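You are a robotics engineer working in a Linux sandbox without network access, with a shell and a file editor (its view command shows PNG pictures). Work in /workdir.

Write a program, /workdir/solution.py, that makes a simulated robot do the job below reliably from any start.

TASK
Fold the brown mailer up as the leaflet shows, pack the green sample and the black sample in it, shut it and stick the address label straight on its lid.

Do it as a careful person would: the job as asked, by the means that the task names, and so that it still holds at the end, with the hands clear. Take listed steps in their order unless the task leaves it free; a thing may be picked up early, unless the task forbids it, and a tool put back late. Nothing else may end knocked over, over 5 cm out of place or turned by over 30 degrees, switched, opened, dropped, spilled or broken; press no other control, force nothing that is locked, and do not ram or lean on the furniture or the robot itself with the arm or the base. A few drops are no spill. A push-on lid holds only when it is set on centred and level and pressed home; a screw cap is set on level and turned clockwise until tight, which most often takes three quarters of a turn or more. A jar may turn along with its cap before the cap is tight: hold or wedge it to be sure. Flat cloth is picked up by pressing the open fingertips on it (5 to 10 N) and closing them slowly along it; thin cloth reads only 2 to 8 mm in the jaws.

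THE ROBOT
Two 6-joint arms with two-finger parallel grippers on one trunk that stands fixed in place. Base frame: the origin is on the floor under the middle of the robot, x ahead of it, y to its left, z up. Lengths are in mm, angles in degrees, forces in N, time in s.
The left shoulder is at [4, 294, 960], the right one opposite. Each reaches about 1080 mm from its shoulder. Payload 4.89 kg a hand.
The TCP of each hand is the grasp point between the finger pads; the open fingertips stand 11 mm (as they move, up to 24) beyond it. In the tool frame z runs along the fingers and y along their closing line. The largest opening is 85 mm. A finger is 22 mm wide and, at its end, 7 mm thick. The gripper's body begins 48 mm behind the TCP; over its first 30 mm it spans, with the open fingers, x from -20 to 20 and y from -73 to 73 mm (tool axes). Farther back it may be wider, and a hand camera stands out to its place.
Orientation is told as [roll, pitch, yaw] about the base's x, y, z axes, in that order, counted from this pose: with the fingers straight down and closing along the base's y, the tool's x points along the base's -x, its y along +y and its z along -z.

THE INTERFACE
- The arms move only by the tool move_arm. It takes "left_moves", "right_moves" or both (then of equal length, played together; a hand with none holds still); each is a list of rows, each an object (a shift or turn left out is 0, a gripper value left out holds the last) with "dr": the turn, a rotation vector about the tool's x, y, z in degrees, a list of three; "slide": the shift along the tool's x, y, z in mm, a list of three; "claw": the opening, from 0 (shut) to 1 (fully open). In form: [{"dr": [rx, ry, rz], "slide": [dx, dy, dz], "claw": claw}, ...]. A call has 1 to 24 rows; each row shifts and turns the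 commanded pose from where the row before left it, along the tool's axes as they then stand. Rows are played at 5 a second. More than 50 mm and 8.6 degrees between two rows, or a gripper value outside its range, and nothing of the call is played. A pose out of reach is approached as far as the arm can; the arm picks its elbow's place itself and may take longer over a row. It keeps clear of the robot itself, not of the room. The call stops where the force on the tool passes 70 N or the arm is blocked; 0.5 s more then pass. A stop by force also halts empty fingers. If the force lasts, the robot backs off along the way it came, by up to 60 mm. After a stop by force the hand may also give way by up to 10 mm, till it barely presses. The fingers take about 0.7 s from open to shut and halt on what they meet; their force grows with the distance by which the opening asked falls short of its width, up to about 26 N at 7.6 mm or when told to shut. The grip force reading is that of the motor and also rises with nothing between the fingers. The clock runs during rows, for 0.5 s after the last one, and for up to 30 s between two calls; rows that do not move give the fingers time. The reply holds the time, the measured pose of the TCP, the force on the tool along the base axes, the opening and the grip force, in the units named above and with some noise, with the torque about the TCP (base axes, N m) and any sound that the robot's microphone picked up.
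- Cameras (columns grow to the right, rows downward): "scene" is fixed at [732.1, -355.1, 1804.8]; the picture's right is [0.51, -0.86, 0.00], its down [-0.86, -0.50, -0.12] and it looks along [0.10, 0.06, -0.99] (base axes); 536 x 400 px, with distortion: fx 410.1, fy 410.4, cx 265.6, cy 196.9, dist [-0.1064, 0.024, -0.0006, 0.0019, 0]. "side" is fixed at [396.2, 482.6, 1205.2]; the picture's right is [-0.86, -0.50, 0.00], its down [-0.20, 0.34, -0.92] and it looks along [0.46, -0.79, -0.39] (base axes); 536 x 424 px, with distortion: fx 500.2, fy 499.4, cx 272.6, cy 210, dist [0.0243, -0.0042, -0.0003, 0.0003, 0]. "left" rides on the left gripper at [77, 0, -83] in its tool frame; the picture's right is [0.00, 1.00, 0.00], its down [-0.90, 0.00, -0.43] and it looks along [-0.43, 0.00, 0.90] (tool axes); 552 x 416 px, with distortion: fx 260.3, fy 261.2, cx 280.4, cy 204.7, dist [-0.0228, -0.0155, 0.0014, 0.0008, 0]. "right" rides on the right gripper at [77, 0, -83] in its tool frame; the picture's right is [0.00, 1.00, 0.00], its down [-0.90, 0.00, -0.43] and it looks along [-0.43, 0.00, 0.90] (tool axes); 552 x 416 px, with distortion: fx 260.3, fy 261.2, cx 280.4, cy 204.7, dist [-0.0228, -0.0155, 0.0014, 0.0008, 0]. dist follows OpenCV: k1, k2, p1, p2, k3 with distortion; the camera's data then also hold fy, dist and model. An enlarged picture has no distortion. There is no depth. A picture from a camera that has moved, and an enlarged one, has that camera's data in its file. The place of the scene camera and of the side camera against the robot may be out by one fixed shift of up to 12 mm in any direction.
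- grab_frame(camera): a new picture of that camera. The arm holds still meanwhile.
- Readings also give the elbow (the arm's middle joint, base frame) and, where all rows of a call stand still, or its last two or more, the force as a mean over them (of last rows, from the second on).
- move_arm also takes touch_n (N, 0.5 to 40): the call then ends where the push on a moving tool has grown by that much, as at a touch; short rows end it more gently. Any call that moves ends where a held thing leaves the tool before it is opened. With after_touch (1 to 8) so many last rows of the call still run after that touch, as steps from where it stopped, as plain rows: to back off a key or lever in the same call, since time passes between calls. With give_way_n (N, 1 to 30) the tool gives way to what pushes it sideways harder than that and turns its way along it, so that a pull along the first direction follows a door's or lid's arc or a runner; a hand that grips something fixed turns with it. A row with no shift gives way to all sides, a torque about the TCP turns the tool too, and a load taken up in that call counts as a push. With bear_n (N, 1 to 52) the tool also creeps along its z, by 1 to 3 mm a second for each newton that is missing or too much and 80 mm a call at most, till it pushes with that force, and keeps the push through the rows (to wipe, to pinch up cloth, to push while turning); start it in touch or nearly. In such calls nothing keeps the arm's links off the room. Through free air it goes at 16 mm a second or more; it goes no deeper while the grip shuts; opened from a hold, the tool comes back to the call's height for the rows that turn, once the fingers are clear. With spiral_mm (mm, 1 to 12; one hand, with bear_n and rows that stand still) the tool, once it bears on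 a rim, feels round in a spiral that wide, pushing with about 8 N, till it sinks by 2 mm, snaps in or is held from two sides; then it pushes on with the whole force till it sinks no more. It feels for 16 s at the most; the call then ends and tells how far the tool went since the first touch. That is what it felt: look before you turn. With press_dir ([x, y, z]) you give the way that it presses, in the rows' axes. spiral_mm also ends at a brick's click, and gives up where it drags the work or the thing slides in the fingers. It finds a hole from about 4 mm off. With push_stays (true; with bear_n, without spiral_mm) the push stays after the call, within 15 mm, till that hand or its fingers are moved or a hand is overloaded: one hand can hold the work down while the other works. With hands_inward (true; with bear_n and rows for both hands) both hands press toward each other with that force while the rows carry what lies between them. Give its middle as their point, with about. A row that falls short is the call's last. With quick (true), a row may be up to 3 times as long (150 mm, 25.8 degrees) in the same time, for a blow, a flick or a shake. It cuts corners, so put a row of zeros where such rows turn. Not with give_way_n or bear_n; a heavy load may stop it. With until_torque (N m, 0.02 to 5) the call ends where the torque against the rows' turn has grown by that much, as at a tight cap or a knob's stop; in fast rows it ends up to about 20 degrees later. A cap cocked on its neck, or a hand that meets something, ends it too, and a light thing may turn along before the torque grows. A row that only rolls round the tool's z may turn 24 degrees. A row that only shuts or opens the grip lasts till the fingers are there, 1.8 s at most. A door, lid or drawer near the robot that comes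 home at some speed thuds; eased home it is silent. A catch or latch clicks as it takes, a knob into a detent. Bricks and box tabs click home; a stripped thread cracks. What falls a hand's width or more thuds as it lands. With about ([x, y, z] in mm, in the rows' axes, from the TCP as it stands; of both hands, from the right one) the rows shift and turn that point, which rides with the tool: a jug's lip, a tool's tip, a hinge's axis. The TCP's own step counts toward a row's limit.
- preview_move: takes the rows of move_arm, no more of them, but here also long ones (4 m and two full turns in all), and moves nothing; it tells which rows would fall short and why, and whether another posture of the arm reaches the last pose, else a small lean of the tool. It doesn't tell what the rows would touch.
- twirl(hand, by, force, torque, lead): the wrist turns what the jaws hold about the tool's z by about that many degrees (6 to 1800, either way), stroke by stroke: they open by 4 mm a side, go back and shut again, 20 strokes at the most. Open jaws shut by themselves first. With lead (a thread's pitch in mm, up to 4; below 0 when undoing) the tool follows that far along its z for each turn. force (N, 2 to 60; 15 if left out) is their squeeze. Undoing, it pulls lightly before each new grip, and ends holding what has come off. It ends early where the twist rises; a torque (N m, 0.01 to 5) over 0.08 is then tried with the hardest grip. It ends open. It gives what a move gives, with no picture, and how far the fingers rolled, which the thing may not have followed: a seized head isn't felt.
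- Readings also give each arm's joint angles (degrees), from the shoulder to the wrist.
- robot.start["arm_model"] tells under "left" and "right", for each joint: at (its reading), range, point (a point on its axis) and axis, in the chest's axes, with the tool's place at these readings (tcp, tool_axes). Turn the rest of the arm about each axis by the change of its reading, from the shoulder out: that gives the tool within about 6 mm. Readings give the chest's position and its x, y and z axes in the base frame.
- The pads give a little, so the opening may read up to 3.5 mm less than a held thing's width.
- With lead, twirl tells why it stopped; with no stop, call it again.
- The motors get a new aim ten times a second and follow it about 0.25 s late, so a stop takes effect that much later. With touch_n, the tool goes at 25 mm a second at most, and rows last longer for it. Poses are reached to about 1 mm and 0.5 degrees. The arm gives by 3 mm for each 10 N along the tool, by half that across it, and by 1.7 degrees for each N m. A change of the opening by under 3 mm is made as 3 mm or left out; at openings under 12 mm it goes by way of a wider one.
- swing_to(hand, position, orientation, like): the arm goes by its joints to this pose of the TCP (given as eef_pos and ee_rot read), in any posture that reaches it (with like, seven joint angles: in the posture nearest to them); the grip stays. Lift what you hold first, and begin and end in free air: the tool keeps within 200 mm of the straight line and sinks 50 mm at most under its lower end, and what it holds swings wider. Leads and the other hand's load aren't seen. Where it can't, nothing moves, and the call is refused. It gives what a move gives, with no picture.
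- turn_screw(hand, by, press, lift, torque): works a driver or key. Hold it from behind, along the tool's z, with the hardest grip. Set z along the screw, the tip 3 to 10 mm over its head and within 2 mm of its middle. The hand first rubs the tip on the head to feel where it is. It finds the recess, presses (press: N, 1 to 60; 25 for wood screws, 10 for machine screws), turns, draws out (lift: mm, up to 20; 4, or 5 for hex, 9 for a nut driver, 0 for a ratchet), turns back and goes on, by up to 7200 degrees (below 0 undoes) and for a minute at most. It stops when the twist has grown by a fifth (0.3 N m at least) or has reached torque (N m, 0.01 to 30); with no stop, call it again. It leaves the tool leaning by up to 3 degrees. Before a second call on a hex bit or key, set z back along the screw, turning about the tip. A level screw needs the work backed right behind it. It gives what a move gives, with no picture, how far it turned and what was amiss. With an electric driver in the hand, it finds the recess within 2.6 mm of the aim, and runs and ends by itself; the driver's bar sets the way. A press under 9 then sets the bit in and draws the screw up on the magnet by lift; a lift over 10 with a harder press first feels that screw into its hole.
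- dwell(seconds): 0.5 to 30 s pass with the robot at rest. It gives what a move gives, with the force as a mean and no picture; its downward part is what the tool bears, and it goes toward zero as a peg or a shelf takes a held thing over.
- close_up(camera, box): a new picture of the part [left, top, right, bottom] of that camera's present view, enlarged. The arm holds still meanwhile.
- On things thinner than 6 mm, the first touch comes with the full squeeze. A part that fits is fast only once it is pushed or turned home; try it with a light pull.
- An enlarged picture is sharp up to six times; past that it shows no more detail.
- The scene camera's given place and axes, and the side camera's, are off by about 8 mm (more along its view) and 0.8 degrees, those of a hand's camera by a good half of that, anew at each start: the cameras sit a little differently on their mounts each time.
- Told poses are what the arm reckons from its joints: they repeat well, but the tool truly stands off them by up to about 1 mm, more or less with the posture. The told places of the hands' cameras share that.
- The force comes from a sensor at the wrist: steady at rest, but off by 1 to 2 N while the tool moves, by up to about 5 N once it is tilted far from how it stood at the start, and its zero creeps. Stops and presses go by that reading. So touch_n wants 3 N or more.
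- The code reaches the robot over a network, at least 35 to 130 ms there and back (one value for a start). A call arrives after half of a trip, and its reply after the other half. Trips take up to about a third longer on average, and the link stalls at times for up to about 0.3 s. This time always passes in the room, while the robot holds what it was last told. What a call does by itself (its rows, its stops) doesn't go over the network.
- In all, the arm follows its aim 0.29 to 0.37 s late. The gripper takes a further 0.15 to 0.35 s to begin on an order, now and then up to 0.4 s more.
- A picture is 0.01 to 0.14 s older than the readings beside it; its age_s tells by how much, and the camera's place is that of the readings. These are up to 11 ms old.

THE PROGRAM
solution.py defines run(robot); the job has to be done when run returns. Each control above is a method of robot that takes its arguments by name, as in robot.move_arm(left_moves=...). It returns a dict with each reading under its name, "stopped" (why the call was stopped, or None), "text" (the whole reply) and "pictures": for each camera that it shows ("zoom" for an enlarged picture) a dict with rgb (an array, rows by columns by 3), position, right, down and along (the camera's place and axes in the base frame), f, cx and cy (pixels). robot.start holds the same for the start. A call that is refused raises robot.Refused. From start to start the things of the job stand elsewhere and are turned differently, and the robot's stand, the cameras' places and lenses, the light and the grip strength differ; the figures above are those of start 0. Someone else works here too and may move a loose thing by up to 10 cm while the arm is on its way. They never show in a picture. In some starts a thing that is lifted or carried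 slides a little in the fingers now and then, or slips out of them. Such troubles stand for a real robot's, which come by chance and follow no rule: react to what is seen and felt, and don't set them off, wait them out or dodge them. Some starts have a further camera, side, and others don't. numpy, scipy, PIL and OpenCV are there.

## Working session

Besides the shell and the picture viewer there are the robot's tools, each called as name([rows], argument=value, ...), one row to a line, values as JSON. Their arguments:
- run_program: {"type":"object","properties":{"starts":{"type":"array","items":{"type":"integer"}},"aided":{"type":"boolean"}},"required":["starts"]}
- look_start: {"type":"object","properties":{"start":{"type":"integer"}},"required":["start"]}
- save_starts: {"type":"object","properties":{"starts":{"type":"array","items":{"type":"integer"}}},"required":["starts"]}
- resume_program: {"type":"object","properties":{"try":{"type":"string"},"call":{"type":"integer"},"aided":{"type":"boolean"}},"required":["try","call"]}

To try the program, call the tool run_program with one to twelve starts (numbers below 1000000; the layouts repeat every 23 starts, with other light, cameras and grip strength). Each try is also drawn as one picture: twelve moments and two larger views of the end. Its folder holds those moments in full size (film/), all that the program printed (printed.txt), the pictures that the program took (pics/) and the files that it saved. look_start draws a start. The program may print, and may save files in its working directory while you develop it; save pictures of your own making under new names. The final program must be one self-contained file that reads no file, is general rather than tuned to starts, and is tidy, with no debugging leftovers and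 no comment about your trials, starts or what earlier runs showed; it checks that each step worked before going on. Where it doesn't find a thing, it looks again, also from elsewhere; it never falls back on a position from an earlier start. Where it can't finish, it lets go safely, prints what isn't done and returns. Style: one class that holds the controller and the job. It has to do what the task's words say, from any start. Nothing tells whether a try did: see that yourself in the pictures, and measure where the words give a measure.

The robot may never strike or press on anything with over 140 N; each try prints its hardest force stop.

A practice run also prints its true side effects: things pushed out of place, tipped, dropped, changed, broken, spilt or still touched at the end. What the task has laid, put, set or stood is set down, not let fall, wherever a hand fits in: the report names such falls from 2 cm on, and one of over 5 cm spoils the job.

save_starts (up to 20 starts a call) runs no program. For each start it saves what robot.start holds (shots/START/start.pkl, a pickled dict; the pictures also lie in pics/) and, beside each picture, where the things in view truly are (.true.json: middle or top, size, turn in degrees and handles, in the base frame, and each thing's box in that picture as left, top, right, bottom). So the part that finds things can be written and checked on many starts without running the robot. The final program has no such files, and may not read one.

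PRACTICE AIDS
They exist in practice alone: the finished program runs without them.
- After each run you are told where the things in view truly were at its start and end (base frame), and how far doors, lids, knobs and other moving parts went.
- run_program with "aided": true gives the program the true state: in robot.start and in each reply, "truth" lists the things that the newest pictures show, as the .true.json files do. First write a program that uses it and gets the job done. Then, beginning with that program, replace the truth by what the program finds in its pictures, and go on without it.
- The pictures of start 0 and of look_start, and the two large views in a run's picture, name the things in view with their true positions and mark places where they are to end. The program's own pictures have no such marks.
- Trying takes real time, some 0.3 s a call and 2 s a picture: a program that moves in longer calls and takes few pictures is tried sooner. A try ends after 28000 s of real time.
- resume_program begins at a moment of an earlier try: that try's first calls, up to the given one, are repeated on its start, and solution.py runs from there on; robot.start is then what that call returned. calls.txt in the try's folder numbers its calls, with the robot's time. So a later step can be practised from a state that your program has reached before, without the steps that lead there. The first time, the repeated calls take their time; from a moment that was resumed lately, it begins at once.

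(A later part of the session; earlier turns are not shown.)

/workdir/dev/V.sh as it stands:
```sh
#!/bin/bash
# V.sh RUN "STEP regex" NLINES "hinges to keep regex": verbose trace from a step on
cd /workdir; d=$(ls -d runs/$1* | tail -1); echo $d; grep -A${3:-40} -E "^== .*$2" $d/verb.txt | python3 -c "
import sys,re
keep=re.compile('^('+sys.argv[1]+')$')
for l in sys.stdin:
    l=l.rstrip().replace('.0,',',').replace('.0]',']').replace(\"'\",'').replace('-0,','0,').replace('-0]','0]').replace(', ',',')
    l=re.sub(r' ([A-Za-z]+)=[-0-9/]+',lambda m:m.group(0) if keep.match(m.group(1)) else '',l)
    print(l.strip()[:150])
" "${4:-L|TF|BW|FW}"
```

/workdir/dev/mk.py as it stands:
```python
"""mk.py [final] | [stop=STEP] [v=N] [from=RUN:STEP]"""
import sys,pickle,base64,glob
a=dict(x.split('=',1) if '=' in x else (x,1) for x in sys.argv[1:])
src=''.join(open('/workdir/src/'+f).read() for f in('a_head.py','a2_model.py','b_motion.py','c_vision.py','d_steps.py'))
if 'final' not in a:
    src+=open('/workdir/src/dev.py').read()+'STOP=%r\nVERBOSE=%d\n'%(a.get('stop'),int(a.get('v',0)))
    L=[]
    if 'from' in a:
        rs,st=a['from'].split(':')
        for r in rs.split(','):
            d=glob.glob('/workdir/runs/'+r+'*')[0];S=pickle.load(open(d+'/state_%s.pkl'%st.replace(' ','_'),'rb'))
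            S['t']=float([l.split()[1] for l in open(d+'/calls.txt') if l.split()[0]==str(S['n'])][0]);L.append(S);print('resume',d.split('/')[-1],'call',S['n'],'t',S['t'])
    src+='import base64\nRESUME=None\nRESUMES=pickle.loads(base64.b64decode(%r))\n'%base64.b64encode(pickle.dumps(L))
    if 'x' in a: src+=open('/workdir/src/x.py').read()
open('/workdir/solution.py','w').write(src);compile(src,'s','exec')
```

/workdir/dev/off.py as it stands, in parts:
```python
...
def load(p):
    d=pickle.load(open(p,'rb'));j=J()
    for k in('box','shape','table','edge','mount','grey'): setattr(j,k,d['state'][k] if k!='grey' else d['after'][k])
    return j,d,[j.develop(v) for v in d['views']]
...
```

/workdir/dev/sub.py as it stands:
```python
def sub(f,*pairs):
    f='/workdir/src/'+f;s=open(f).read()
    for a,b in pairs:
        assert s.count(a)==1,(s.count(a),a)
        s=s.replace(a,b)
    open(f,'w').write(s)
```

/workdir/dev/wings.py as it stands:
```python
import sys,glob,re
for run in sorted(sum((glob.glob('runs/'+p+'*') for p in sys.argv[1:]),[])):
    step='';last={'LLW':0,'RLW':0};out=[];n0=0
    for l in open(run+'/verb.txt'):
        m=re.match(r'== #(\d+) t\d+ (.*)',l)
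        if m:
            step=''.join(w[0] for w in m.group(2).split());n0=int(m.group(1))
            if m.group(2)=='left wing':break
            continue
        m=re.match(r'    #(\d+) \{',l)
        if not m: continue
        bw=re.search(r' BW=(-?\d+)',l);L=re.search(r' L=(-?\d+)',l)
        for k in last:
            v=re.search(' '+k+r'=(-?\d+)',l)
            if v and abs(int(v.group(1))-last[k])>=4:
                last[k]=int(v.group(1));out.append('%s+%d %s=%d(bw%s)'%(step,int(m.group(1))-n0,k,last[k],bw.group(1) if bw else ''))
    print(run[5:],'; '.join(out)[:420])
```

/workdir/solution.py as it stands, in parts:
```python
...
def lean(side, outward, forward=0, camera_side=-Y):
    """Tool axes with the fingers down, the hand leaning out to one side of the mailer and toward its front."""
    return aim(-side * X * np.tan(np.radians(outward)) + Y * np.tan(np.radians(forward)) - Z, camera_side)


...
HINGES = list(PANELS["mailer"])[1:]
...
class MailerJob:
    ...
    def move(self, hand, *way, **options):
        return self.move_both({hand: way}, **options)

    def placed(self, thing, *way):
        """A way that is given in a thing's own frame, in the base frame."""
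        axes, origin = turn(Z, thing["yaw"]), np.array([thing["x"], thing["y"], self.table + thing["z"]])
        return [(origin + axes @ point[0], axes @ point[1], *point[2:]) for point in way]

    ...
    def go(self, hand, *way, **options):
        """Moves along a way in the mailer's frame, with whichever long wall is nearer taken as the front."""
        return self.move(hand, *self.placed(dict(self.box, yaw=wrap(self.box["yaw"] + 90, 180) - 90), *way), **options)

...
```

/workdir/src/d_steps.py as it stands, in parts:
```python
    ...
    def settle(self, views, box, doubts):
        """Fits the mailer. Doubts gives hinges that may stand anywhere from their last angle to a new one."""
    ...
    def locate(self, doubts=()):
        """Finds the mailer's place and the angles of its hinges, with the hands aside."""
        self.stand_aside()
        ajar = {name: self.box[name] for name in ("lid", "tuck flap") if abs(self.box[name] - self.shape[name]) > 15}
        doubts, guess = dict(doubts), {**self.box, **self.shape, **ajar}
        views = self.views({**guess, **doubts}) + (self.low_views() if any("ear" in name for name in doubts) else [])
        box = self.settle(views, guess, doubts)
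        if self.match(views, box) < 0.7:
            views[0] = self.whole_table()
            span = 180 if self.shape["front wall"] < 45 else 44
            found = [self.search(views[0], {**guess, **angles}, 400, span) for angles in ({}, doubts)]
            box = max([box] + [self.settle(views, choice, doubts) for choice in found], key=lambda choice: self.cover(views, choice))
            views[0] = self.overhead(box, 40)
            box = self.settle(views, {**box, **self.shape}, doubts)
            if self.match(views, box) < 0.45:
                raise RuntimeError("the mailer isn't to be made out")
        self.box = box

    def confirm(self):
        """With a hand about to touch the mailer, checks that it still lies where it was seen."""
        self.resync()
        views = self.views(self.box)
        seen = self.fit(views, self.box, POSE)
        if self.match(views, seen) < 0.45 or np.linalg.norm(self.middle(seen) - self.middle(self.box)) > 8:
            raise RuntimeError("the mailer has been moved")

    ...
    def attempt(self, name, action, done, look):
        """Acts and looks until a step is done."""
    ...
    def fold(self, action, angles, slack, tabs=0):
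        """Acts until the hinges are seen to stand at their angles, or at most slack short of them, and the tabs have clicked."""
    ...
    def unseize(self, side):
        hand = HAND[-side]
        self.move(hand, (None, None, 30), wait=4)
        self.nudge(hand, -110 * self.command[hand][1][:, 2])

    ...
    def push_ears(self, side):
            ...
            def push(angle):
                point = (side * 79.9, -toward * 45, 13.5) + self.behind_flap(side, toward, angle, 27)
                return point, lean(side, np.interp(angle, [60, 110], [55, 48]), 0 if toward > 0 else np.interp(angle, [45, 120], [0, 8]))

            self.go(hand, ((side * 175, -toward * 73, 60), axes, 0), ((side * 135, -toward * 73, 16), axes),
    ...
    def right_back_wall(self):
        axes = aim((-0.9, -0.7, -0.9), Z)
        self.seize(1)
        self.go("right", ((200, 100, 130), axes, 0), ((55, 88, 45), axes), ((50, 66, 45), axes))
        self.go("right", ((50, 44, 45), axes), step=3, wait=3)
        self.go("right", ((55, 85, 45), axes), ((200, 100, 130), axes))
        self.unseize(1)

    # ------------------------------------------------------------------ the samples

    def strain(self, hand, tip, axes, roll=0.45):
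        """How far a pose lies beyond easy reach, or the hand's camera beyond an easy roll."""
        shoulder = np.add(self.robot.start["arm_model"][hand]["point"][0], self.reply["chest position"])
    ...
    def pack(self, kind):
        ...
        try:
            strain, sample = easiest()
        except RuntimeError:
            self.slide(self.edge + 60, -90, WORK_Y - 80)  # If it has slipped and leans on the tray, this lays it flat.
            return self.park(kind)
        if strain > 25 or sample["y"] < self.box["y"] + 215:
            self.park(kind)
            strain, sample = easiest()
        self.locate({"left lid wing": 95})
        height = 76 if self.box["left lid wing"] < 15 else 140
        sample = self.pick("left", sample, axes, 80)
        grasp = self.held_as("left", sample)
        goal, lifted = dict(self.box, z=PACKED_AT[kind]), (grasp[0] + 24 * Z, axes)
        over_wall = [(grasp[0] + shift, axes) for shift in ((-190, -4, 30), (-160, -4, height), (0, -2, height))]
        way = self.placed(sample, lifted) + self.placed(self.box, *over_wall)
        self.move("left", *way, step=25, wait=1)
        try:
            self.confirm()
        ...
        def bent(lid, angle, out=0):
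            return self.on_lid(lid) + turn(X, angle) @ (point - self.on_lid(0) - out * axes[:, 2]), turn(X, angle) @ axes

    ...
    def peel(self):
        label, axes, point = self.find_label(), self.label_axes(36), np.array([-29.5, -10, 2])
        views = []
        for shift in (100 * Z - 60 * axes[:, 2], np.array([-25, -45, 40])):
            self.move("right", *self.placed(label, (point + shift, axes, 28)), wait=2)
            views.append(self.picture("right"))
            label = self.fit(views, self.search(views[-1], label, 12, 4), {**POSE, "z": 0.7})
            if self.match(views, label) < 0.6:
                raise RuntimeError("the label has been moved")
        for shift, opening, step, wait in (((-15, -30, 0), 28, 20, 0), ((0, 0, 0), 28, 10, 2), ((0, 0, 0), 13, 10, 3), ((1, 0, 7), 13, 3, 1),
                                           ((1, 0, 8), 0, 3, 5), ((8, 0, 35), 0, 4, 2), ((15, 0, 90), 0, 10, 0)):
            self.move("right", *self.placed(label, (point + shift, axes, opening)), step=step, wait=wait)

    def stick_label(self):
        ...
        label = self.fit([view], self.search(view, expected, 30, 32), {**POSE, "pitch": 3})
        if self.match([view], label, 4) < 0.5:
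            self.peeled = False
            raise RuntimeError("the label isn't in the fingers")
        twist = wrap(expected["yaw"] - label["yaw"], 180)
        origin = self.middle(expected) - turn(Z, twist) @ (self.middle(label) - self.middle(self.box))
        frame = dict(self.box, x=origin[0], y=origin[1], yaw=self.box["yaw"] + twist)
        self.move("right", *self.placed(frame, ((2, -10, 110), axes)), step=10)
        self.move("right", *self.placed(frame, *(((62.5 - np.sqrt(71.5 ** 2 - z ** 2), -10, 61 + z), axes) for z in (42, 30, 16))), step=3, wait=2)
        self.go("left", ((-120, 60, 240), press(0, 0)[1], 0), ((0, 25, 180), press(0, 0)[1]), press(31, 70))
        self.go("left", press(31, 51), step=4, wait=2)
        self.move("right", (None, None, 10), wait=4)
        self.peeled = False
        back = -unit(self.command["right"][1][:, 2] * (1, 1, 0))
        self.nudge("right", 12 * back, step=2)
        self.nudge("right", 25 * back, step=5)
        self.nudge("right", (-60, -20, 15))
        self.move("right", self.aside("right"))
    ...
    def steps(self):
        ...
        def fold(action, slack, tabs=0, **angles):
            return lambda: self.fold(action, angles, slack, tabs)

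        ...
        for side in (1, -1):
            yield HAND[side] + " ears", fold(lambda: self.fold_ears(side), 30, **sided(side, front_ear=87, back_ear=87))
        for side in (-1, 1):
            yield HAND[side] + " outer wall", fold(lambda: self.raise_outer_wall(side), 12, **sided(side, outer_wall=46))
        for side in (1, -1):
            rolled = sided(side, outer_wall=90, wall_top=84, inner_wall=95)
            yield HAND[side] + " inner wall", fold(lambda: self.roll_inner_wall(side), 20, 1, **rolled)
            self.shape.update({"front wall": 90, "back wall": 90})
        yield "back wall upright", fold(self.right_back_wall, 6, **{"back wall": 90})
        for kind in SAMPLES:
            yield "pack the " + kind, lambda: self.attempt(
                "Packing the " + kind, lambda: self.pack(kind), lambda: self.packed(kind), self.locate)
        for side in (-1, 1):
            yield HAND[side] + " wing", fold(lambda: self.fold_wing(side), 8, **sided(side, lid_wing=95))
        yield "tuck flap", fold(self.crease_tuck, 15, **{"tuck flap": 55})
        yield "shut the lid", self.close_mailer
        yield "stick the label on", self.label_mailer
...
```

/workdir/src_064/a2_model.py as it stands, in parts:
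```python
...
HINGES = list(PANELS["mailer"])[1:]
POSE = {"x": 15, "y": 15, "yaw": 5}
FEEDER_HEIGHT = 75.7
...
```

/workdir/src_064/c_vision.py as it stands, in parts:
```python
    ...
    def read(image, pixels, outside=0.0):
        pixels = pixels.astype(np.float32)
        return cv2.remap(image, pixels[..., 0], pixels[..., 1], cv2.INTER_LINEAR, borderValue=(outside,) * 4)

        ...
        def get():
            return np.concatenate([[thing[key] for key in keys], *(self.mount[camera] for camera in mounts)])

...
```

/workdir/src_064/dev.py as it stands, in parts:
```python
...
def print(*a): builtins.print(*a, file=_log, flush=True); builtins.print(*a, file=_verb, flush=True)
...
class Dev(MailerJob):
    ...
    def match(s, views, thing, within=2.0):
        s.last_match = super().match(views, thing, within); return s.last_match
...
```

```bash
cd /workdir && python3 dev/wings.py 066; sed -n '/left inner wall/,$p' runs/066_start113/log.txt | cut -c1-200; sed -n '/left inner wall/,/left wing/p' runs/066_start118/log.txt | cut -c1-200;  bash dev/V.sh 066_start113 "left wing" 60 "L|TF|BW|LLW|RLW"
```

```text
066_start113 re+25 RLW=87(bw72); re+27 RLW=47(bw74); le+12 LLW=88(bw74); le+14 LLW=48(bw76)
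066_start118 re+25 RLW=22(bw76); le+12 LLW=14(bw78); liw+8 LLW=88(bw); liw+10 LLW=160(bw); liw+11 LLW=88(bw); liw+22 LLW=93(bw); liw+28 LLW=88(bw)
== #316 t529 left inner wall
    #329 text: stopped in row 6 (left hand): the held thing left the tool; the commanded pose is now the measured one
    #338 text: heard: click
  #345 t581 locate d64 y-151 yaw-91.8 err(1.1 0.8 -0.8) m0.72 FW=90 BW=87 RLW=-8/47 RWTt=84/94 RIW=95/86 LLW=-2/47 LOW=88/90 LWTt=83/89 LIW=95/90
== #345 t581 back wall upright
== #345 t581 pack the green sample
  #351 t581 locate d64 y-151 yaw-91.8 err(1.0 0.9 -0.8) m0.72 FW=90 BW=87 RLW=-9/47 RWTt=84/94 RIW=95/86 LLW=-2/47
  #358 pick left green sample at 807 109 tilt 12 err(-1.0 0.7 -1.0) gap 80.3
  #371 t613 locate d64 y-151 yaw-91.8 err(1.1 0.6 -0.8) m0.72 FW=90 BW=87 RLW=-9/47 RWTt=84/94 RIW=95/86 LLW=-3/47
== #372 t613 pack the black sample
  #378 t613 locate d64 y-151 yaw-91.8 err(1.0 0.7 -0.8) m0.72 FW=90 BW=87 RLW=-10/47 RWTt=84/94 RIW=95/86 LLW=-2/47
  #385 pick left black sample at 911 107 tilt 12 err(1.2 2.4 0.3) gap 79.9
  #398 t645 locate d64 y-151 yaw-91.8 err(1.4 0.5 -0.8) m0.73 FW=90 BW=87 RLW=-9/47 RWTt=84/94 RIW=95/86 LLW=-6/47
== #399 t645 left wing
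Folding the left lid wing: the fingers missed the tuck flap
  #413 t665 locate d64 y-151 yaw-91.8 err(1.4 0.6 -0.8) m0.72 FW=90 BW=86 RLW=-10/47 RWTt=84/94 RIW=95/86 LLW=-4/47
Folding the left lid wing: the fingers missed the tuck flap
  #427 t685 locate d64 y-151 yaw-91.8 err(1.4 0.5 -0.8) m0.72 FW=90 BW=86 RLW=-10/47 RWTt=84/94 RIW=95/86 LLW=-4/47
Folding the left lid wing: the fingers missed the tuck flap
  #441 t706 locate d64 y-151 yaw-91.8 err(1.4 0.6 -0.8) m0.72 FW=90 BW=86 RLW=-10/47 RWTt=84/94 RIW=95/86 LLW=-4/47
Folding the left lid wing: the fingers missed the tuck flap
  #455 t726 locate d64 y-151 yaw-91.8 err(1.4 0.6 -0.8) m0.73 FW=90 BW=86 RLW=-10/47 RWTt=84/94 RIW=95/86 LLW=-7/47
Folding the left lid wing: the fingers missed the tuck flap
  #469 t746 locate d64 y-151 yaw-91.7 err(1.4 0.5 -0.7) m0.72 FW=90 BW=86 RLW=-10/47 RWTt=84/94 RIW=95/86 LLW=-5/47
Giving up: Folding the left lid wing failed five times. Not done: left wing.
== #348 t532 left inner wall
    #359 text: stopped in row 6 (left hand): the held thing left the tool; the commanded pose is now the measured one
    #364 text: heard: click | stopped in row 5 (left hand): the held thing left the tool; the commanded pose is now the measured one
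  #380 t584 locate d64 y-150 yaw-90.2 err(2.3 -0.4 -0.2) m0.89 FW=90 BW=89 RWTt=84/94 RIW=95/85 LLW=-0/88 LOW=89/90 LWTt=84/94 LIW=95/85
== #380 t584 back wall upright
== #380 t584 pack the green sample
  #386 t584 locate d64 y-151 yaw-90.2 err(2.2 -0.8 -0.2) m0.97 FW=90 BW=91 RWTt=84/94 RIW=95/85 LLW=91/88 LWTt=84/94 LIW=95/85
  #393 pick left green sample at 761 109 tilt 12 err(0.1 0.9 -0.2) gap 80.0
  #408 t619 locate d64 y-150 yaw-90.2 err(2.3 -0.5 -0.2) m0.89 FW=90 BW=89 RWTt=84/94 RIW=95/85 LLW=-2/85 LWTt=84/94 LIW=95/85
== #409 t619 pack the black sample
  #415 t619 locate d64 y-151 yaw-90.2 err(2.3 -0.8 -0.2) m0.97 FW=90 BW=91 RWTt=84/94 RIW=95/85 LLW=90/85 LWTt=84/94 LIW=95/85
  #422 pick left black sample at 863 108 tilt 12 err(-0.5 0.3 0.4) gap 80.0
  #437 t652 locate d64 y-151 yaw-90.2 err(1.5 -0.5 -0.2) m0.89 FW=90 BW=89 RWTt=84/94 RIW=95/85 LLW=-1/85 LWTt=84/94 LIW=95/85
== #438 t652 left wing
runs/066_start113
== #399 t645 left wing
#400 {r: [0,0,0]} [85,0] [711 -152 731 y-91 t0] BW=71 LLW=47 RLW=47
#404 {r: [0,1,0]} [85,0] [711 -152 733 y-91 t2] BW=71 LLW=47 RLW=47
#405 {r: [0,1,0]} [0,0] [711 -152 731 y-91 t0] BW=71 LLW=47 RLW=47
Folding the left lid wing: the fingers missed the tuck flap
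#406 {r: [0,1,0]} [0,0] [711 -152 731 y-91 t0] BW=71 LLW=47 RLW=47
#407 {r: [0,1,0]} [0,0] [711 -152 731 y-91 t0] BW=71 LLW=47 RLW=47
#408 {r: [0,2,0]} [0,0] [711 -152 731 y-91 t0] LLW=47 RLW=47
#409 {l: [-1,-1,-1]} [0,0] [711 -152 731 y-91 t0] LLW=47 RLW=47
#410 {r: [0,2,1]} [0,0] [711 -152 731 y-91 t0] LLW=47 RLW=47
#413 t665 locate d64 y-151 yaw-91.8 err(1.4 0.6 -0.8) m0.72 BW=86 RLW=-10/47 LLW=-4/47
#414 {r: [0,1,1]} [85.3,0] [711 -152 731 y-91 t0] BW=71 LLW=47 RLW=47
#418 {r: [0,1,1]} [85.3,0] [711 -152 733 y-91 t1] BW=71 LLW=47 RLW=47
#419 {r: [0,1,0]} [0,0] [711 -152 731 y-91 t0] BW=71 LLW=47 RLW=47
Folding the left lid wing: the fingers missed the tuck flap
#420 {r: [0,1,0]} [0,0] [711 -152 731 y-91 t0] BW=71 LLW=47 RLW=47
#421 {r: [0,2,0]} [0,0] [711 -152 731 y-91 t0] BW=71 LLW=47 RLW=47
#422 {r: [0,2,0]} [0,0] [711 -152 731 y-91 t0] LLW=47 RLW=47
#423 {l: [-1,-1,-1]} [0,0] [711 -152 731 y-91 t0] LLW=47 RLW=47
#424 {r: [0,2,0]} [0,0] [711 -152 731 y-91 t0] LLW=47 RLW=47
#427 t685 locate d64 y-151 yaw-91.8 err(1.4 0.5 -0.8) m0.72 BW=86 RLW=-10/47 LLW=-4/47
#428 {r: [0,1,0]} [85,0] [711 -152 731 y-91 t0] BW=71 LLW=47 RLW=47
#432 {r: [-1,1,1]} [85,0] [711 -152 732 y-91 t1] BW=71 LLW=47 RLW=47
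#433 {r: [0,1,0]} [0,0] [711 -152 731 y-91 t0] BW=71 LLW=47 RLW=47
Folding the left lid wing: the fingers missed the tuck flap
#434 {r: [0,1,0]} [0,0] [711 -152 731 y-91 t0] BW=71 LLW=47 RLW=47
#435 {r: [0,1,0]} [0,0] [711 -152 731 y-91 t0] BW=71 LLW=47 RLW=47
#436 {r: [0,2,0]} [0,0] [711 -152 731 y-91 t0] LLW=47 RLW=47
#437 {l: [-1,-1,-1]} [0,0] [711 -152 731 y-91 t0] LLW=47 RLW=47
#438 {r: [0,2,0]} [0,0] [711 -152 731 y-91 t0] LLW=47 RLW=47
#441 t706 locate d64 y-151 yaw-91.8 err(1.4 0.6 -0.8) m0.72 BW=86 RLW=-10/47 LLW=-4/47
#442 {r: [0,1,1]} [85.3,0] [711 -152 731 y-91 t0] BW=71 LLW=47 RLW=47
#446 {r: [0,1,1]} [85.3,0] [711 -152 732 y-91 t1] BW=71 LLW=47 RLW=47
#447 {r: [0,1,0]} [0,0] [711 -152 731 y-91 t0] BW=71 LLW=47 RLW=47
Folding the left lid wing: the fingers missed the tuck flap
#448 {r: [0,1,1]} [0,0] [711 -152 731 y-91 t0] BW=71 LLW=47 RLW=47
#449 {r: [0,1,0]} [0,0] [711 -152 731 y-91 t0] BW=71 LLW=47 RLW=47
#450 {r: [0,2,0]} [0,0] [711 -152 731 y-91 t0] LLW=47 RLW=47
#451 {l: [-1,-1,-1]} [0,0] [711 -152 731 y-91 t0] LLW=47 RLW=47
#452 {r: [0,2,0]} [0,0] [711 -152 731 y-91 t0] LLW=47 RLW=47
#455 t726 locate d64 y-151 yaw-91.8 err(1.4 0.6 -0.8) m0.73 BW=86 RLW=-10/47 LLW=-7/47
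#456 {r: [0,1,0]} [85,0] [711 -152 731 y-91 t0] BW=71 LLW=47 RLW=47
#460 {r: [0,0,1]} [85,0] [711 -152 732 y-91 t1] BW=71 LLW=47 RLW=47
#461 {r: [0,1,0]} [0,0] [711 -152 731 y-91 t0] BW=71 LLW=47 RLW=47
Folding the left lid wing: the fingers missed the tuck flap
#462 {r: [0,1,0]} [0,0] [711 -152 731 y-91 t0] BW=71 LLW=47 RLW=47
#463 {r: [0,1,0]} [0,0] [711 -152 731 y-91 t0] BW=71 LLW=47 RLW=47
#464 {r: [1,2,0]} [0,0] [711 -152 731 y-91 t0] LLW=47 RLW=47
#465 {l: [-2,-1,-1]} [0,0] [711 -152 731 y-91 t0] LLW=47 RLW=47
#466 {r: [1,2,0]} [0,0] [711 -152 731 y-91 t0] LLW=47 RLW=47
#469 t746 locate d64 y-151 yaw-91.7 err(1.4 0.5 -0.7) m0.72 BW=86 RLW=-10/47 LLW=-5/47
Giving up: Folding the left lid wing failed five times. Not done: left wing.
#470 {r: [0,2,0]} [0,0] [711 -152 731 y-91 t0] LLW=47 RLW=47
#471 {l: [-1,-2,-1]} [0,0] [711 -152 731 y-91 t0] LLW=47 RLW=47
#472 {r: [1,2,0]} [0,0] [711 -152 731 y-91 t0] LLW=47 RLW=47
```

```bash
cd /workdir && cat > dev/t18.py <<'EOF'
exec(open('/workdir/dev/off.py').read())
from multiprocessing import Pool
def one(p):
    j,d,vs=load(p)
    if j.shape['left inner wall']<45 and 'left inner wall' not in d['doubts'] or j.shape['left lid wing']>45 or 'left lid wing' in d['doubts'] and j.shape['left inner wall']<45: return None
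    if 'left lid wing' in d['doubts'] and '066' not in p: return None
    j.box=d['after']['box']; j.shape.update({k:v for k,v in d['doubts'].items() if 'wing' not in k}); j.shape.update({'front wall':90,'back wall':90})
    b=j.settle(vs,{**j.box,**j.shape},{"back wall":70,"left lid wing":95,"right lid wing":95})
    T=lambda k:d['truth'].get(k,{}).get('now',np.nan)
    return p[5:17]+p[-16:-11]+' m%.2f '%j.match(vs,b)+' '.join('%.0f/%.0f(was %.0f)'%(b[k],T(k),j.box[k]) for k in('back wall','left lid wing','right lid wing'))+' lid %.0f'%b['lid'],max(abs(b[k]-T(k))/s for k,s in(('back wall',3),('left lid wing',7),('right lid wing',7)))
with Pool(8) as P: R=[r for r in P.map(one,sorted(glob.glob('runs/06[026]*/v/*locate.pkl'))) if r]
print(len(R))
for t,e in R:
    if e>1 or '066' in t: print(t)
EOF
time python3 dev/t18.py
```

```text
80
066_start113/0345 m0.97 70/71(was 87) 47/47(was -2) 47/47(was -8) lid 1
066_start113/0351 m0.97 70/71(was 87) 47/47(was -2) 47/47(was -9) lid 1
066_start113/0371 m0.97 70/71(was 87) 47/47(was -3) 47/47(was -9) lid 1
066_start113/0378 m0.97 70/71(was 87) 47/47(was -2) 47/47(was -10) lid 1
066_start113/0398 m0.97 70/71(was 87) 47/47(was -6) 47/47(was -9) lid 1
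066_start113/0413 m0.97 70/71(was 86) 47/47(was -4) 47/47(was -10) lid -0
066_start113/0427 m0.97 70/71(was 86) 47/47(was -4) 47/47(was -10) lid -1
066_start113/0441 m0.97 70/71(was 86) 47/47(was -4) 47/47(was -10) lid -1
066_start113/0455 m0.97 70/71(was 86) 47/47(was -7) 47/47(was -10) lid -1
066_start113/0469 m0.97 70/71(was 86) 47/47(was -5) 47/47(was -10) lid -1
066_start118/0380 m0.97 91/89(was 89) 92/88(was -0) 18/22(was 21) lid -2
066_start118/0386 m0.97 91/89(was 91) 91/88(was 91) 18/22(was 18) lid -2
066_start118/0408 m0.97 91/89(was 89) 90/85(was -2) 18/22(was 21) lid -2
066_start118/0415 m0.97 91/89(was 91) 90/85(was 90) 18/22(was 18) lid -2
066_start118/0437 m0.97 91/89(was 89) 91/85(was -1) 18/22(was 21) lid -2
066_start118/0455 m0.98 90/89(was 90) 101/98(was 101) 19/22(was 19) lid -0
real	0m22.867s
user	0m38.537s
sys	0m3.928s
```

```bash
cd /workdir && python3 - <<'EOF'
exec(open('dev/sub.py').read())
sub('d_steps.py',
('''        self.locate({"left lid wing": 95})
        height''','''        self.inspect()
        height'''),
('''        ajar = {name: self.box[name] for name in ("lid", "tuck flap") if abs(self.box[name] - self.shape[name]) > 15}
''','''        ajar = {name: self.box[name] for name in HINGES if ("lid" in name or "tuck" in name) and abs(self.box[name] - self.shape[name]) > 15}
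'''),
('''    def confirm(self):
''','''    def inspect(self):
        """Locates the finished tray, whose back wall may lean and whose lid's wings may have been bent."""
        self.locate({"back wall": 70, "left lid wing": 95, "right lid wing": 95})

    def confirm(self):
'''),
('''        self.go("right", ((55, 85, 45), axes), ((200, 100, 130), axes))
        self.unseize(1)
''','''        self.go("right", ((55, 85, 45), axes), ((200, 100, 130), axes))
        self.unseize(1)

    def square_up(self):
        self.inspect()
        self.attempt("Righting the back wall", self.right_back_wall, lambda: self.box["back wall"] > 84, self.inspect)
'''),
('''fold(self.right_back_wall, 6, **{"back wall": 90})''','''self.square_up'''),
)
EOF
grep -n "ajar" src/d_steps.py | awk '{print length($0)": "$0}'; awk 'length>140' src/*.py | grep -v "^ *#" | head -3 | cut -c1-80; python3 dev/mk.py final; awk '{print length}' solution.py | sort -n | tail -5
```

```text
144: 57:        ajar = {name: self.box[name] for name in HINGES if ("lid" in name or "tuck" in name) and abs(self.box[name] - self.shape[name]) > 15}
75: 58:        doubts, guess = dict(doubts), {**self.box, **self.shape, **ajar}
        ajar = {name: self.box[name] for name in HINGES if ("lid" in name or "tu
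        for shift, opening, step, wait in (((-15, -30, 0), 28, 20, 0), ((0, 0, 0
        self.move("right", *self.placed(frame, *(((62.5 - np.sqrt(71.5 ** 2 - z 
140
140
141
141
147
```

```bash
cd /workdir && python3 - <<'EOF'
exec(open('dev/sub.py').read())
sub('d_steps.py',
('''        ajar = {name: self.box[name] for name in HINGES if ("lid" in name or "tuck" in name) and abs(self.box[name] - self.shape[name]) > 15}
''','''        ajar = {name: self.box[name] for name in LID_HINGES if abs(self.box[name] - self.shape[name]) > 15}
'''),
('''        for shift, opening, step, wait in (((-15, -30, 0), 28, 20, 0), ((0, 0, 0), 28, 10, 2), ((0, 0, 0), 13, 10, 3), ((1, 0, 7), 13, 3, 1),
                                           ((1, 0, 8), 0, 3, 5), ((8, 0, 35), 0, 4, 2), ((15, 0, 90), 0, 10, 0)):
''','''        pinch = ((-15, -30, 0), 28, 20, 0), ((0, 0, 0), 28, 10, 2), ((0, 0, 0), 13, 10, 3), ((1, 0, 7), 13, 3, 1), ((1, 0, 8), 0, 3, 5)
        lift = ((8, 0, 35), 0, 4, 2), ((15, 0, 90), 0, 10, 0)
        for shift, opening, step, wait in pinch + lift:
'''),
('''        self.move("right", *self.placed(frame, *(((62.5 - np.sqrt(71.5 ** 2 - z ** 2), -10, 61 + z), axes) for z in (42, 30, 16))), step=3, wait=2)
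''','''        arc = [((62.5 - np.sqrt(71.5 ** 2 - z ** 2), -10, 61 + z), axes) for z in (42, 30, 16)]
        self.move("right", *self.placed(frame, *arc), step=3, wait=2)
'''),
('''                return point, lean(side, np.interp(angle, [60, 110], [55, 48]), 0 if toward > 0 else np.interp(angle, [45, 120], [0, 8]))
''','''                forward = 0 if toward > 0 else np.interp(angle, [45, 120], [0, 8])
                return point, lean(side, np.interp(angle, [60, 110], [55, 48]), forward)
'''),
)
sub('a2_model.py',('''POSE = {''','''LID_HINGES = ("lid", "tuck flap", "left lid wing", "right lid wing")
POSE = {'''))
EOF
python3 dev/mk.py final; awk 'length>136{print length": "$0}' solution.py | cut -c1-170; python3 -m pyflakes solution.py 2>/dev/null | head; cp solution.py final_v2.py
```

```text
140:                           (0, s * (half + 17), end - 56, 25), (0, s * (half / 2 + 32), end - 78, 27), (0, s * (half / 2 + 8), end - 68, 24)]
139:                 image = cv2.morphologyEx(view["light"], cv2.MORPH_CLOSE, cv2.getStructuringElement(cv2.MORPH_ELLIPSE, (size, size))) / 0.35
139:         for camera, lookout in (("scene", None), ("left", None), ("right", None), ("left", (700, 60, 1080)), ("right", (700, -420, 1080))):
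137:         self.go("left", *((start + shift, axes, 0) for shift in (round_lid if yaw > 0 else [(0, -40, 120), (0, -35, -15), (0, 0, -15)])))
137:             self.go(hand, *map(push, (135, 110, 90, 70)), ((side * 140, -toward * 21, 25), axes), ((side * 175, -toward * 21, 60), axes))
140:         floor = self.grid(np.arange(-70, 71, 2), np.arange(-36, 37, 2), 28) @ turn(Z, self.box["yaw"]).T + (self.box["x"], self.box["y"], 0)
```

run_program(starts=[205,210,200,201,202,203,204,206,207,208,209,211])

```text
start 205: the program ran to its end; ended at 859 s after 533 calls; force stops 0; side effects: none; picture: runs/067_start205/film.png
truly, at the start (base frame, mm): brown mailer middle [757.0, -318.0, 731.0], turned -72.0 degrees; green sample middle [891.0, -32.0, 738.0], turned 10.0 degrees; brown mailer inside top [761.0, -317.0, 733.0], turned -72.0 degrees; black sample middle [960.0, -127.0, 738.0], turned 152.0 degrees; address label middle [886.0, -549.0, 806.0], turned -112.0 degrees; brown mailer right front ear middle [722.0, -432.0, 731.0], turned to -0.0 degrees (shut 90.0, open 0.0); brown mailer front wall middle [690.0, -340.0, 731.0], turned to 0.0 degrees (shut 90.0, open 0.0); brown mailer right wall top middle [803.0, -456.0, 731.0], turned to -0.0 degrees (shut 90.0, open 0.0); brown mailer right outer wall middle [793.0, -425.0, 731.0], turned to -0.0 degrees (shut 90.0, open 0.0); brown mailer right inner wall middle [813.0, -487.0, 731.0], turned to -0.0 degrees (shut 90.0, open 0.0); brown mailer left front ear middle [661.0, -247.0, 731.0], turned to -0.0 degrees (shut 90.0, open 0.0); brown mailer right back ear middle [853.0, -389.0, 731.0], turned to 0.0 degrees (shut 90.0, open 0.0); brown mailer left inner wall middle [701.0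, -149.0, 731.0], turned to -0.0 degrees (shut 90.0, open 0.0); brown mailer back wall middle [825.0, -296.0, 731.0], turned to -0.0 degrees (shut 90.0, open 0.0); brown mailer left wall top middle [711.0, -179.0, 731.0], turned to -0.0 degrees (shut 90.0, open 0.0); brown mailer left outer wall middle [722.0, -211.0, 731.0], turned to -0.0 degrees (shut 90.0, open 0.0)
truly, at the end (base frame, mm): brown mailer middle [715.0, -148.0, 731.0], turned -91.0 degrees; green sample middle [715.0, -147.0, 741.0], turned -91.0 degrees; brown mailer inside top [719.0, -148.0, 733.0], turned -91.0 degrees; black sample middle [714.0, -148.0, 758.0], turned -91.0 degrees; address label middle [715.0, -167.0, 790.0], turned -92.0 degrees; brown mailer right wall top middle [713.0, -228.0, 790.0], turned to 93.9 degrees (shut 90.0, open 0.0); brown mailer left wall top middle [717.0, -67.0, 790.0], turned to 93.8 degrees (shut 90.0, open 0.0); brown mailer right front ear middle [689.0, -227.0, 759.0], turned to 89.3 degrees (shut 90.0, open 0.0); brown mailer left front ear middle [693.0, -67.0, 759.0], turned to 89.3 degrees (shut 90.0, open 0.0); brown mailer right outer wall middle [713.0, -231.0, 761.0], turned to 89.5 degrees (shut 90.0, open 0.0); brown mailer left outer wall middle [717.0, -64.0, 761.0], turned to 89.5 degrees (shut 90.0, open 0.0); brown mailer right inner wall middle [713.0, -224.0, 761.0], turned to 85.4 degrees (shut 90.0, open 0.0); brown mailer right lid wing middle [716.0, -218.0, 768.0], turned to 95.7 degrees (shut 90.0, open 0.0); brown mailer left inner wall middle [717.0, -71.0, 761.0], turned to 85.5 degrees (shut 90.0, open 0.0); brown mailer left lid wing middle [719.0, -78.0, 768.0], turned to 96.6 degrees (shut 90.0, open 0.0); brown mailer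 right back ear middle [736.0, -228.0, 759.0], turned to 89.3 degrees (shut 90.0, open 0.0)
truly, parts that move: brown mailer right front ear turns from 90 (shut) to 0 (open) degrees: -0 at the start, -25.8 to 156.3 on the way, 89.3 at the end; brown mailer front wall turns from 90 (shut) to 0 (open) degrees: 0 at the start, 0 to 147.6 on the way, 89.1 at the end; brown mailer right wall top turns from 90 (shut) to 0 (open) degrees: -0 at the start, -0 to 100.1 on the way, 93.9 at the end; brown mailer right outer wall turns from 90 (shut) to 0 (open) degrees: -0 at the start, -0.2 to 90.5 on the way, 89.5 at the end; brown mailer right inner wall turns from 90 (shut) to 0 (open) degrees: -0 at the start, -0 to 98 on the way, 85.4 at the end; brown mailer left front ear turns from 90 (shut) to 0 (open) degrees: -0 at the start, -25.8 to 154.5 on the way, 89.3 at the end; brown mailer right back ear turns from 90 (shut) to 0 (open) degrees: 0 at the start, -23.8 to 156.8 on the way, 89.3 at the end; brown mailer left inner wall turns from 90 (shut) to 0 (open) degrees: -0 at the start, -0 to 109.4 on the way, 85.5 at the end
The mailer is folded, packed, shut and labelled.

start 210: the program ran to its end; ended at 846 s after 561 calls; force stops 0; side effects: none; picture: runs/067_start210/film.png
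truly, at the start (base frame, mm): brown mailer middle [736.0, -434.0, 731.0], turned -88.0 degrees; green sample middle [653.0, -154.0, 738.0], turned 96.0 degrees; brown mailer inside top [740.0, -434.0, 733.0], turned -88.0 degrees; black sample middle [792.0, -169.0, 738.0], turned 9.0 degrees; address label middle [792.0, -656.0, 806.0], turned -122.0 degrees; brown mailer right front ear middle [670.0, -534.0, 731.0], turned to -0.0 degrees (shut 90.0, open 0.0); brown mailer front wall middle [665.0, -437.0, 731.0], turned to 0.0 degrees (shut 90.0, open 0.0); brown mailer left inner wall middle [730.0, -257.0, 731.0], turned to -0.0 degrees (shut 90.0, open 0.0); brown mailer right outer wall middle [740.0, -547.0, 731.0], turned to -0.0 degrees (shut 90.0, open 0.0); brown mailer right wall top middle [741.0, -580.0, 731.0], turned to -0.0 degrees (shut 90.0, open 0.0); brown mailer right inner wall middle [742.0, -612.0, 731.0], turned to -0.0 degrees (shut 90.0, open 0.0); brown mailer left wall top middle [731.0, -289.0, 731.0], turned to -0.0 degrees (shut 90.0, open 0.0); brown mailer left front ear middle [663.0, -339.0, 731.0], turned to -0.0 degrees (shut 90.0, open 0.0); brown mailer left outer wall middle [732.0, -322.0, 731.0], turned to -0.0 degrees (shut 90.0, open 0.0); brown mailer right back ear middle [809.0, -530.0, 731.0], turned to 0.0 degrees (shut 90.0, open 0.0); brown mailer back wall middle [807.0, -432.0, 731.0], turned to -0.0 degrees (shut 90.0, open 0.0)
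truly, at the end (base frame, mm): brown mailer middle [668.0, -149.0, 731.0], turned -90.0 degrees; green sample middle [666.0, -148.0, 741.0], turned 90.0 degrees; brown mailer inside top [672.0, -149.0, 733.0], turned -90.0 degrees; black sample middle [668.0, -148.0, 758.0], turned -90.0 degrees; address label middle [668.0, -168.0, 790.0], turned -91.0 degrees; brown mailer left wall top middle [668.0, -69.0, 790.0], turned to 92.8 degrees (shut 90.0, open 0.0); brown mailer right wall top middle [667.0, -229.0, 791.0], turned to 89.0 degrees (shut 90.0, open 0.0); brown mailer left front ear middle [644.0, -69.0, 759.0], turned to 89.3 degrees (shut 90.0, open 0.0); brown mailer right front ear middle [643.0, -229.0, 759.0], turned to 89.3 degrees (shut 90.0, open 0.0); brown mailer left outer wall middle [668.0, -65.0, 761.0], turned to 89.5 degrees (shut 90.0, open 0.0); brown mailer right outer wall middle [667.0, -232.0, 761.0], turned to 89.5 degrees (shut 90.0, open 0.0); brown mailer left inner wall middle [668.0, -72.0, 762.0], turned to 86.5 degrees (shut 90.0, open 0.0); brown mailer left lid wing middle [670.0, -78.0, 768.0], turned to 94.0 degrees (shut 90.0, open 0.0); brown mailer right inner wall middle [667.0, -225.0, 762.0], turned to 90.3 degrees (shut 90.0, open 0.0); brown mailer right lid wing middle [670.0, -218.0, 768.0], turned to 96.2 degrees (shut 90.0, open 0.0); brown mailer left back ear middle [691.0, -69.0, 759.0], turned to 89.3 degrees (shut 90.0, open 0.0)
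truly, parts that move: brown mailer right front ear turns from 90 (shut) to 0 (open) degrees: -0 at the start, -16.3 to 158 on the way, 89.3 at the end; brown mailer front wall turns from 90 (shut) to 0 (open) degrees: 0 at the start, 0 to 144 on the way, 89.1 at the end; brown mailer left inner wall turns from 90 (shut) to 0 (open) degrees: -0 at the start, -0 to 108.5 on the way, 86.5 at the end; brown mailer right outer wall turns from 90 (shut) to 0 (open) degrees: -0 at the start, -0.3 to 90.5 on the way, 89.5 at the end; brown mailer right wall top turns from 90 (shut) to 0 (open) degrees: -0 at the start, -0 to 100.2 on the way, 89 at the end; brown mailer right inner wall turns from 90 (shut) to 0 (open) degrees: -0 at the start, -0 to 109.6 on the way, 90.3 at the end; brown mailer left wall top turns from 90 (shut) to 0 (open) degrees: -0 at the start, -0 to 100 on the way, 92.8 at the end; brown mailer left front ear turns from 90 (shut) to 0 (open) degrees: -0 at the start, -16.3 to 156.3 on the way, 89.3 at the end
The mailer is folded, packed, shut and labelled.

start 200: the program ran to its end; ended at 868 s after 534 calls; force stops 0; side effects: none; picture: runs/067_start200/film.png
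truly, at the start (base frame, mm): brown mailer middle [683.0, -422.0, 731.0], turned -100.0 degrees; green sample middle [686.0, -98.0, 738.0], turned -13.0 degrees; brown mailer inside top [686.0, -422.0, 733.0], turned -100.0 degrees; black sample middle [819.0, -140.0, 738.0], turned 154.0 degrees; address label middle [773.0, -638.0, 806.0], turned -88.0 degrees; brown mailer right front ear middle [597.0, -505.0, 731.0], turned to -0.0 degrees (shut 90.0, open 0.0); brown mailer right inner wall middle [650.0, -596.0, 731.0], turned to -0.0 degrees (shut 90.0, open 0.0); brown mailer right wall top middle [656.0, -565.0, 731.0], turned to -0.0 degrees (shut 90.0, open 0.0); brown mailer right outer wall middle [662.0, -533.0, 731.0], turned to -0.0 degrees (shut 90.0, open 0.0); brown mailer left inner wall middle [715.0, -247.0, 731.0], turned to -0.0 degrees (shut 90.0, open 0.0); brown mailer left wall top middle [709.0, -278.0, 731.0], turned to -0.0 degrees (shut 90.0, open 0.0); brown mailer front wall middle [613.0, -409.0, 731.0], turned to -0.0 degrees (shut 90.0, open 0.0); brown mailer left front ear middle [632.0, -313.0, 731.0], turned to -0.0 degrees (shut 90.0, open 0.0); brown mailer right back ear middle [733.0, -530.0, 731.0], turned to 0.0 degrees (shut 90.0, open 0.0); brown mailer left outer wall middle [703.0, -311.0, 731.0], turned to -0.0 degrees (shut 90.0, open 0.0)
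truly, at the end (base frame, mm): brown mailer middle [663.0, -151.0, 731.0], turned -90.0 degrees; green sample middle [661.0, -150.0, 741.0], turned -91.0 degrees; brown mailer inside top [667.0, -152.0, 733.0], turned -90.0 degrees; black sample middle [664.0, -150.0, 758.0], turned 90.0 degrees; address label middle [667.0, -171.0, 790.0], turned -92.0 degrees; brown mailer right wall top middle [663.0, -232.0, 790.0], turned to 93.8 degrees (shut 90.0, open 0.0); brown mailer left wall top middle [664.0, -71.0, 790.0], turned to 93.6 degrees (shut 90.0, open 0.0); brown mailer right front ear middle [639.0, -231.0, 759.0], turned to 89.3 degrees (shut 90.0, open 0.0); brown mailer left front ear middle [640.0, -71.0, 759.0], turned to 89.3 degrees (shut 90.0, open 0.0); brown mailer right outer wall middle [663.0, -235.0, 761.0], turned to 89.5 degrees (shut 90.0, open 0.0); brown mailer left outer wall middle [664.0, -68.0, 761.0], turned to 89.5 degrees (shut 90.0, open 0.0); brown mailer right inner wall middle [663.0, -228.0, 761.0], turned to 85.5 degrees (shut 90.0, open 0.0); brown mailer right lid wing middle [665.0, -221.0, 768.0], turned to 96.0 degrees (shut 90.0, open 0.0); brown mailer left inner wall middle [664.0, -75.0, 761.0], turned to 85.7 degrees (shut 90.0, open 0.0); brown mailer left lid wing middle [666.0, -82.0, 768.0], turned to 96.3 degrees (shut 90.0, open 0.0); brown mailer right back ear middle [686.0, -232.0, 759.0], turned to 89.3 degrees (shut 90.0, open 0.0)
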